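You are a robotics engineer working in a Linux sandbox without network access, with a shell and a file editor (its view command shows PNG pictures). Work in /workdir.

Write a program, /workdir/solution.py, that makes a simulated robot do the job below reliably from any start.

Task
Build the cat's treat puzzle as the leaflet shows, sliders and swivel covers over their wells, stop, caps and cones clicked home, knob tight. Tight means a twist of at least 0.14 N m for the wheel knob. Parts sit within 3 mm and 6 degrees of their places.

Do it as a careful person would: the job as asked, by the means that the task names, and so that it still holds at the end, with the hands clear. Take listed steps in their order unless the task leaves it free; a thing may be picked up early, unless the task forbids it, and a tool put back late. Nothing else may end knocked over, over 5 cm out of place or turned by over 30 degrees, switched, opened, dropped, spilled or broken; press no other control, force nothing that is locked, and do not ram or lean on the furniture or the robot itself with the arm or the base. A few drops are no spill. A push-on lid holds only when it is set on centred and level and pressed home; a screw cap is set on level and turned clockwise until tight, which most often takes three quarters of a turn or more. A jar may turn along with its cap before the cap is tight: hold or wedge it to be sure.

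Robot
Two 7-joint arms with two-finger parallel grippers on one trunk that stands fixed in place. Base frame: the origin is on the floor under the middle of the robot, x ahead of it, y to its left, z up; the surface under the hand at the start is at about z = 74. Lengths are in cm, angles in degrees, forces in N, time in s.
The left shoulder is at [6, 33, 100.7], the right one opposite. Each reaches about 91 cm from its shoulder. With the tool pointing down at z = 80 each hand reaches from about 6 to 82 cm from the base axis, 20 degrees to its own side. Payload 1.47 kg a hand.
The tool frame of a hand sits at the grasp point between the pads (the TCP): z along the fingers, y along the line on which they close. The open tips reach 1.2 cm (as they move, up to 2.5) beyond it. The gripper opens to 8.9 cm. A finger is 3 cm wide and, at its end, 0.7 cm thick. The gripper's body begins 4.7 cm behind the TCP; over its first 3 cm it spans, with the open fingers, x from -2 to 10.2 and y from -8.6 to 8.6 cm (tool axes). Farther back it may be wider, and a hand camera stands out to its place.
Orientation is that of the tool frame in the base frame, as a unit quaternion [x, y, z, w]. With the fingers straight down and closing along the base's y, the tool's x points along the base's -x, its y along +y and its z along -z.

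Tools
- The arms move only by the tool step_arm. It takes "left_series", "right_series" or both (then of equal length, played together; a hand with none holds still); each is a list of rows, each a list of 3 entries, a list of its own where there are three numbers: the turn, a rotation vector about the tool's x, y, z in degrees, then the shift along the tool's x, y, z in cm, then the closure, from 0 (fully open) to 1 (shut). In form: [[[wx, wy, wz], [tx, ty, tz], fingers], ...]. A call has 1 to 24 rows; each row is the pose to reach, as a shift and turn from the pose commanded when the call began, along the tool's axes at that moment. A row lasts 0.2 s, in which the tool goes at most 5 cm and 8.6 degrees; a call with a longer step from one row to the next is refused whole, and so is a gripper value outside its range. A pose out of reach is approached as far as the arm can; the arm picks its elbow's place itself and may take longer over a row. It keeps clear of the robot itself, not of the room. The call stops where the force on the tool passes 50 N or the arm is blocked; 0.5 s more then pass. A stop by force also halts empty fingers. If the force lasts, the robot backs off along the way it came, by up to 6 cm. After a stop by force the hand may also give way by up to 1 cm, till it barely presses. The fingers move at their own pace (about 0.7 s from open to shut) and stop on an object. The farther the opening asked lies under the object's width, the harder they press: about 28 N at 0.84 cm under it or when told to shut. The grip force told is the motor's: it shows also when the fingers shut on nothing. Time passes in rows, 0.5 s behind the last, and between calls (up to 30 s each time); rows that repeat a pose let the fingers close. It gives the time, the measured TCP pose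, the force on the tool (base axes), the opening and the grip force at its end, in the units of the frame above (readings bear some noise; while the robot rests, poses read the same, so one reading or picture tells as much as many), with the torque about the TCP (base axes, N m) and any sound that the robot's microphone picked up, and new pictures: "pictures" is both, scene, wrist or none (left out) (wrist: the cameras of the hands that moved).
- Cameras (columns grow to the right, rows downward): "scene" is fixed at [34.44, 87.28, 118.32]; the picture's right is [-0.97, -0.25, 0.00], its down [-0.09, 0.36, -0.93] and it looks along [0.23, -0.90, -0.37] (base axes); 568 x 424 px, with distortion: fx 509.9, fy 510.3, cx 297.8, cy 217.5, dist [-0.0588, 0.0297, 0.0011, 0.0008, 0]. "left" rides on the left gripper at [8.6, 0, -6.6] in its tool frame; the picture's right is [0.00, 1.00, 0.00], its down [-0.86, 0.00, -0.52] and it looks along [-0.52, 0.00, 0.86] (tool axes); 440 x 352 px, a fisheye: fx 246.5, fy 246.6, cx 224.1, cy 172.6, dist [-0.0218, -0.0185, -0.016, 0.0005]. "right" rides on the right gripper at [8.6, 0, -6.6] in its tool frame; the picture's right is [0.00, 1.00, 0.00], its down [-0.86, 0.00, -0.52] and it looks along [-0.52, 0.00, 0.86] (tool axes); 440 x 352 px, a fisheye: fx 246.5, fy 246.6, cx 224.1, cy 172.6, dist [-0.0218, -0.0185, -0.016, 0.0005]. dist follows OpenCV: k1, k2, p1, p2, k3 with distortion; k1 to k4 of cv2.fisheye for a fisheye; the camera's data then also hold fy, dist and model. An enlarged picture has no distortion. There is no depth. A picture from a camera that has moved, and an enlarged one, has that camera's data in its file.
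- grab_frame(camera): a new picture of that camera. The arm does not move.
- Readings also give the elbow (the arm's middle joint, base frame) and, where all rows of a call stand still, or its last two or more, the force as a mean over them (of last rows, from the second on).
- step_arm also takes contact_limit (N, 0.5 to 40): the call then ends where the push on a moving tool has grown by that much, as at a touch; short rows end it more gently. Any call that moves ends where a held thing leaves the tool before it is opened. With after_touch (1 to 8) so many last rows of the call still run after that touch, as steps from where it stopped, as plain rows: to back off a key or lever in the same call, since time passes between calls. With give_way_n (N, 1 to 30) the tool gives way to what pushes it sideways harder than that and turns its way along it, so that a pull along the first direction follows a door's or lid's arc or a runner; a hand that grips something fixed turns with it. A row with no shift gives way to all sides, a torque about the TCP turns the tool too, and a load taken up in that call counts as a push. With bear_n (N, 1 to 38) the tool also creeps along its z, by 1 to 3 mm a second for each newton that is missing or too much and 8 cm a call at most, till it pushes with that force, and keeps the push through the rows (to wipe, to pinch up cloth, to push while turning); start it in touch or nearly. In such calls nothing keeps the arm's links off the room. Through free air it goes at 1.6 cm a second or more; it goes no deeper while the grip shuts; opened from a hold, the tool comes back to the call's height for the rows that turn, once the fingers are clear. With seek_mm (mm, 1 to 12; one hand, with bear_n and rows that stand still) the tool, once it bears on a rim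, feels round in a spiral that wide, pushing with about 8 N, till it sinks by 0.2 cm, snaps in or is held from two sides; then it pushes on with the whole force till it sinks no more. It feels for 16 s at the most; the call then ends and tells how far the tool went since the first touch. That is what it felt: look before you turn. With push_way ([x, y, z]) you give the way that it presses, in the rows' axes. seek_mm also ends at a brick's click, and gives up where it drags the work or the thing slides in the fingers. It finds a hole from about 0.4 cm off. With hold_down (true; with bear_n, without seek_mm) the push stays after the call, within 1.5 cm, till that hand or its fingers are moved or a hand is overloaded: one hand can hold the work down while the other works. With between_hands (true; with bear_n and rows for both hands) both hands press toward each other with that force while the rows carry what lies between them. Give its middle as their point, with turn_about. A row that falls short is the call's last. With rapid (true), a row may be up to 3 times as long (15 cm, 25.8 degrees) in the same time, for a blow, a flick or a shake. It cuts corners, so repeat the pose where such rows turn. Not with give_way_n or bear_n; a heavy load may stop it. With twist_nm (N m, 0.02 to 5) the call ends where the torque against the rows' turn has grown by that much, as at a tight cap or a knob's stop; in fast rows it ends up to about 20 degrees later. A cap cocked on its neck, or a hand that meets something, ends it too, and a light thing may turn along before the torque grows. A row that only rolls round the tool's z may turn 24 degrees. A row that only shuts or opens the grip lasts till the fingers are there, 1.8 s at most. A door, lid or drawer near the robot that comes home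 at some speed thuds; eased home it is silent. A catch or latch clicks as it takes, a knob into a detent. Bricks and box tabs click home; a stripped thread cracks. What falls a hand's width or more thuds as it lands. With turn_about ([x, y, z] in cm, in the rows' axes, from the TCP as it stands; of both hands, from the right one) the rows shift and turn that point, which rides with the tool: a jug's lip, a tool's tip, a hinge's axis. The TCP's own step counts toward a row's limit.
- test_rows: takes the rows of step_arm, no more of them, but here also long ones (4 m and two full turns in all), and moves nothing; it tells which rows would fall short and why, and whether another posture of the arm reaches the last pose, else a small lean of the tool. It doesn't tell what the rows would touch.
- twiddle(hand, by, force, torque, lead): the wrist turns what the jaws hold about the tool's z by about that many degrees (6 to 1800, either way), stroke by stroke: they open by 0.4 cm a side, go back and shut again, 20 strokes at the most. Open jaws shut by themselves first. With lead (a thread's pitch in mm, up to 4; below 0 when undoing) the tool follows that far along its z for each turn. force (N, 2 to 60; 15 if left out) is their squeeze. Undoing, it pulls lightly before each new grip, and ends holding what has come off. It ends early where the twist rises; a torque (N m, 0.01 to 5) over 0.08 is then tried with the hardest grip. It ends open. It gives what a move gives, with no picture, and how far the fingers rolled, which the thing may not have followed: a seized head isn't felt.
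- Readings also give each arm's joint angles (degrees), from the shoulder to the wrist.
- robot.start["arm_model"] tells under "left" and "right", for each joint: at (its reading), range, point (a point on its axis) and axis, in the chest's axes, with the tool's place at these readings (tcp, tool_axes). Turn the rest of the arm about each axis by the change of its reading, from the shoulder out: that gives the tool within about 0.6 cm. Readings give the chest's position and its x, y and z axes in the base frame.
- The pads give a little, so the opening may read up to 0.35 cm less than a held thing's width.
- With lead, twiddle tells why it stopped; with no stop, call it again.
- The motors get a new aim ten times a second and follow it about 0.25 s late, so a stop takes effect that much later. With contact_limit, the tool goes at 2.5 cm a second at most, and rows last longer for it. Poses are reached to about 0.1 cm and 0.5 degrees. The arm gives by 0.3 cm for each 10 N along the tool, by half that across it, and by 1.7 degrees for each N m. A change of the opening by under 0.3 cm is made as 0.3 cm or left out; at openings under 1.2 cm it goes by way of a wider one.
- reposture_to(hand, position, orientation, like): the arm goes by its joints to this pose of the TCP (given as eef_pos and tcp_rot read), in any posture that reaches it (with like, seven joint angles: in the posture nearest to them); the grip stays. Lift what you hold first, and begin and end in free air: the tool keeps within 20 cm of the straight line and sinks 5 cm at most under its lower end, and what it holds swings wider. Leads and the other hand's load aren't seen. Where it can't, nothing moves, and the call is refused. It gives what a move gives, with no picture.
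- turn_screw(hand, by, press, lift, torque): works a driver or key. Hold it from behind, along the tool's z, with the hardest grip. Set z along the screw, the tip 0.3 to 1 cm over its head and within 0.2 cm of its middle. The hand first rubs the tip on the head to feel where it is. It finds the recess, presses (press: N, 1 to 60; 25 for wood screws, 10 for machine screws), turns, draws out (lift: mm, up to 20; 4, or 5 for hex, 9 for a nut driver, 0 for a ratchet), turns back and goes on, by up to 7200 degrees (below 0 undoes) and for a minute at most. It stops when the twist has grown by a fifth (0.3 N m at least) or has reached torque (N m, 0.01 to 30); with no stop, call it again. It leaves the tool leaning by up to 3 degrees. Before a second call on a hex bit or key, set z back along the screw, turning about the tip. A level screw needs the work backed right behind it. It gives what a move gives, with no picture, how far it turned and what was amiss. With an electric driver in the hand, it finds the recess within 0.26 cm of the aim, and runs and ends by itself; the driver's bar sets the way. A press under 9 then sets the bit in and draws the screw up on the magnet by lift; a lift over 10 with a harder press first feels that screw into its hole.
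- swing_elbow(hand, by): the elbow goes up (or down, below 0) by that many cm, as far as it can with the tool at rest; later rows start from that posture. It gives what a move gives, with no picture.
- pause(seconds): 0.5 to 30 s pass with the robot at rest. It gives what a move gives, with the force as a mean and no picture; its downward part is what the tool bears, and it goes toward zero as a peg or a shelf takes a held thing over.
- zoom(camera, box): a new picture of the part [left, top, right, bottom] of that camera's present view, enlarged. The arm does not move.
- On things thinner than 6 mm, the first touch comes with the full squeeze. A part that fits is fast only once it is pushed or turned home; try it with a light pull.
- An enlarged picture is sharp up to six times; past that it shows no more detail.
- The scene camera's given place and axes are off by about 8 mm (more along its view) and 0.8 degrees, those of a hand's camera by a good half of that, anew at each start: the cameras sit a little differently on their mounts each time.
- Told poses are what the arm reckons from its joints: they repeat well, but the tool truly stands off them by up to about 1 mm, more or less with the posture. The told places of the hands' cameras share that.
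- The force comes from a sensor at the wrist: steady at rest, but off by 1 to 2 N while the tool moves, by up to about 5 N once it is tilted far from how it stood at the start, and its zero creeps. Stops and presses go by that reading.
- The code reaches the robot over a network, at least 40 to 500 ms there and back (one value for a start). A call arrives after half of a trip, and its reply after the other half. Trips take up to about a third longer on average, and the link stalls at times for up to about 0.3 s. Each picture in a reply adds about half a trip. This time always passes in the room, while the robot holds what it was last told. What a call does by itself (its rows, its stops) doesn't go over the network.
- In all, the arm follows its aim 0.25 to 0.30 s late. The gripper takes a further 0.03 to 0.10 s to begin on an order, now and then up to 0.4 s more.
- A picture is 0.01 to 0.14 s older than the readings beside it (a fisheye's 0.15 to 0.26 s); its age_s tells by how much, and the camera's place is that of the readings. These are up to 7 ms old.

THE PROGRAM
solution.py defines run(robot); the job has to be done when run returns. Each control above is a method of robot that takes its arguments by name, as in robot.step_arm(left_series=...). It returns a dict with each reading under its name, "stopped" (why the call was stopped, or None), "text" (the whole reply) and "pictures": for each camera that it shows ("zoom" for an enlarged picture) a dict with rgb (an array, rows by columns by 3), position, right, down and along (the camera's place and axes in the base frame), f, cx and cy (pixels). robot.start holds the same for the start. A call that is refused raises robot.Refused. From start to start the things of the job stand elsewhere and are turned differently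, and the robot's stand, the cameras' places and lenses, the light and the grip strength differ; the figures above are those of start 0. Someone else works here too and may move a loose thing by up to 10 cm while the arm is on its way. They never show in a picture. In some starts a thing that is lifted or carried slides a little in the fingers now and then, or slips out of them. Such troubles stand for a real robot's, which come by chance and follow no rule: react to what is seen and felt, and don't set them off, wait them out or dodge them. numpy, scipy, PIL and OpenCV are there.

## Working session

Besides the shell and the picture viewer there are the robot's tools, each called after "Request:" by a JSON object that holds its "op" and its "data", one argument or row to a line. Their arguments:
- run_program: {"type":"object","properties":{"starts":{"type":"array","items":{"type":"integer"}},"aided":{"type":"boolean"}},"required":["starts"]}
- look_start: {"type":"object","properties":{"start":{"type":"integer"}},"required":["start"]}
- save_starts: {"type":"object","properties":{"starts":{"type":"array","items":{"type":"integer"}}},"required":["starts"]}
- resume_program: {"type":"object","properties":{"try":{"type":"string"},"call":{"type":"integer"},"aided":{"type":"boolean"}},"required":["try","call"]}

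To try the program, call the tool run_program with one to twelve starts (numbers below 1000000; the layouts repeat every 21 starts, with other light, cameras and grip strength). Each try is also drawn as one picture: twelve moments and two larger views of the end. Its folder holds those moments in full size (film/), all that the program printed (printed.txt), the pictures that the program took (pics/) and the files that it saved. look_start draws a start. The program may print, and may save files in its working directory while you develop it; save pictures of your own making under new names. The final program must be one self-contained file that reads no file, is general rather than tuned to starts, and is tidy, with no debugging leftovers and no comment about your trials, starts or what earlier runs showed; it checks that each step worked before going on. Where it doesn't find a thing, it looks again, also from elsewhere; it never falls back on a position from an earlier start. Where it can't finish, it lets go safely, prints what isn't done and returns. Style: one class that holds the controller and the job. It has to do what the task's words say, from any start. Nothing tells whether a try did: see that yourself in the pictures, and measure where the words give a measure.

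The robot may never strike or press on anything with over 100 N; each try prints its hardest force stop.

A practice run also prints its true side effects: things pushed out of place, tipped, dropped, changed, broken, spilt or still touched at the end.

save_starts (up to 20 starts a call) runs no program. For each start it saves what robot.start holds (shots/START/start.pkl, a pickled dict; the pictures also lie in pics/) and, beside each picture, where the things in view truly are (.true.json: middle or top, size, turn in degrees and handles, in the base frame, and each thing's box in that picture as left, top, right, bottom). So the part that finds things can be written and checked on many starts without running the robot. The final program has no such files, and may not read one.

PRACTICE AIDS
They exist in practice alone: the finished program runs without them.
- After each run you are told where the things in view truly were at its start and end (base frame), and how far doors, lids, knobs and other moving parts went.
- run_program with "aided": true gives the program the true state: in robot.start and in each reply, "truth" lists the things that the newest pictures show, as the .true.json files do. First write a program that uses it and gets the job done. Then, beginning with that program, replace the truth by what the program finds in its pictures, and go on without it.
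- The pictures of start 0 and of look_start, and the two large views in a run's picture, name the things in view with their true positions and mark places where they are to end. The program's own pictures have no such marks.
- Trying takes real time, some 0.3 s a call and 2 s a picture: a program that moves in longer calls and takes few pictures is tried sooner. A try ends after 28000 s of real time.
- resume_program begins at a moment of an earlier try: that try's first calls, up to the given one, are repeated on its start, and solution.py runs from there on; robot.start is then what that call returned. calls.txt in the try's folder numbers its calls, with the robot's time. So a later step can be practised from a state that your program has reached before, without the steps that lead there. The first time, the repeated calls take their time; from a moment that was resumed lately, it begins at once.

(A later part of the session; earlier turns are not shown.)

View /workdir/v/b.png

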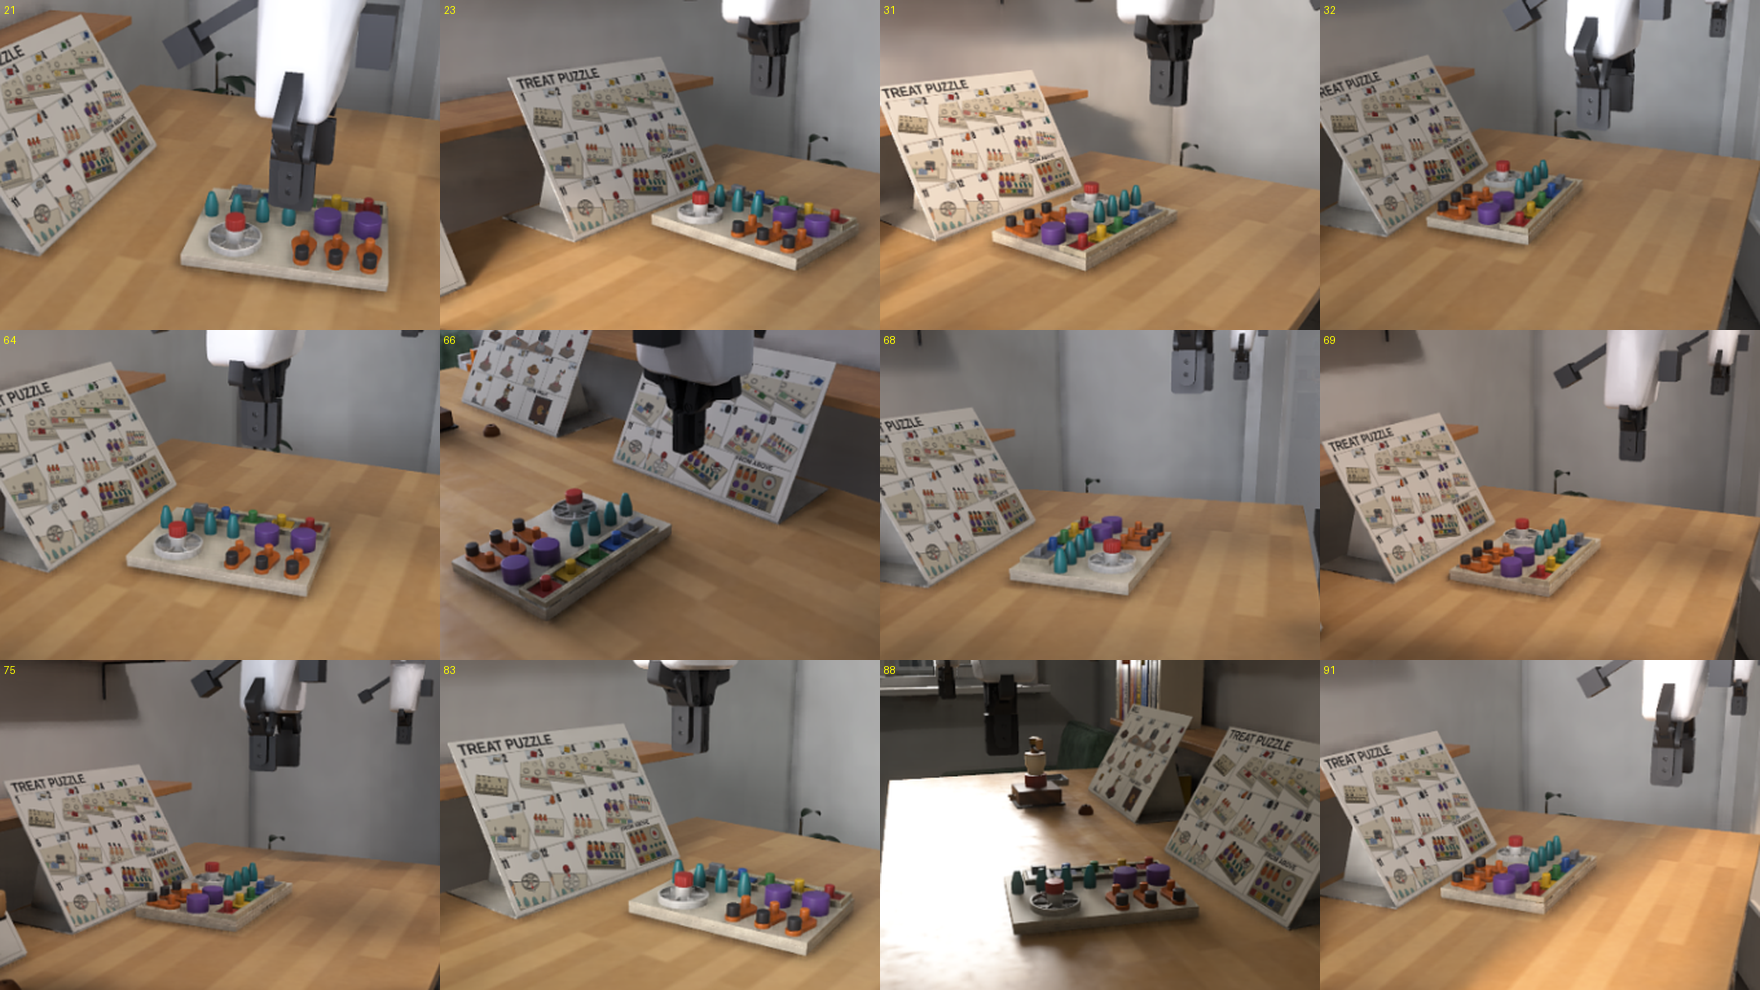

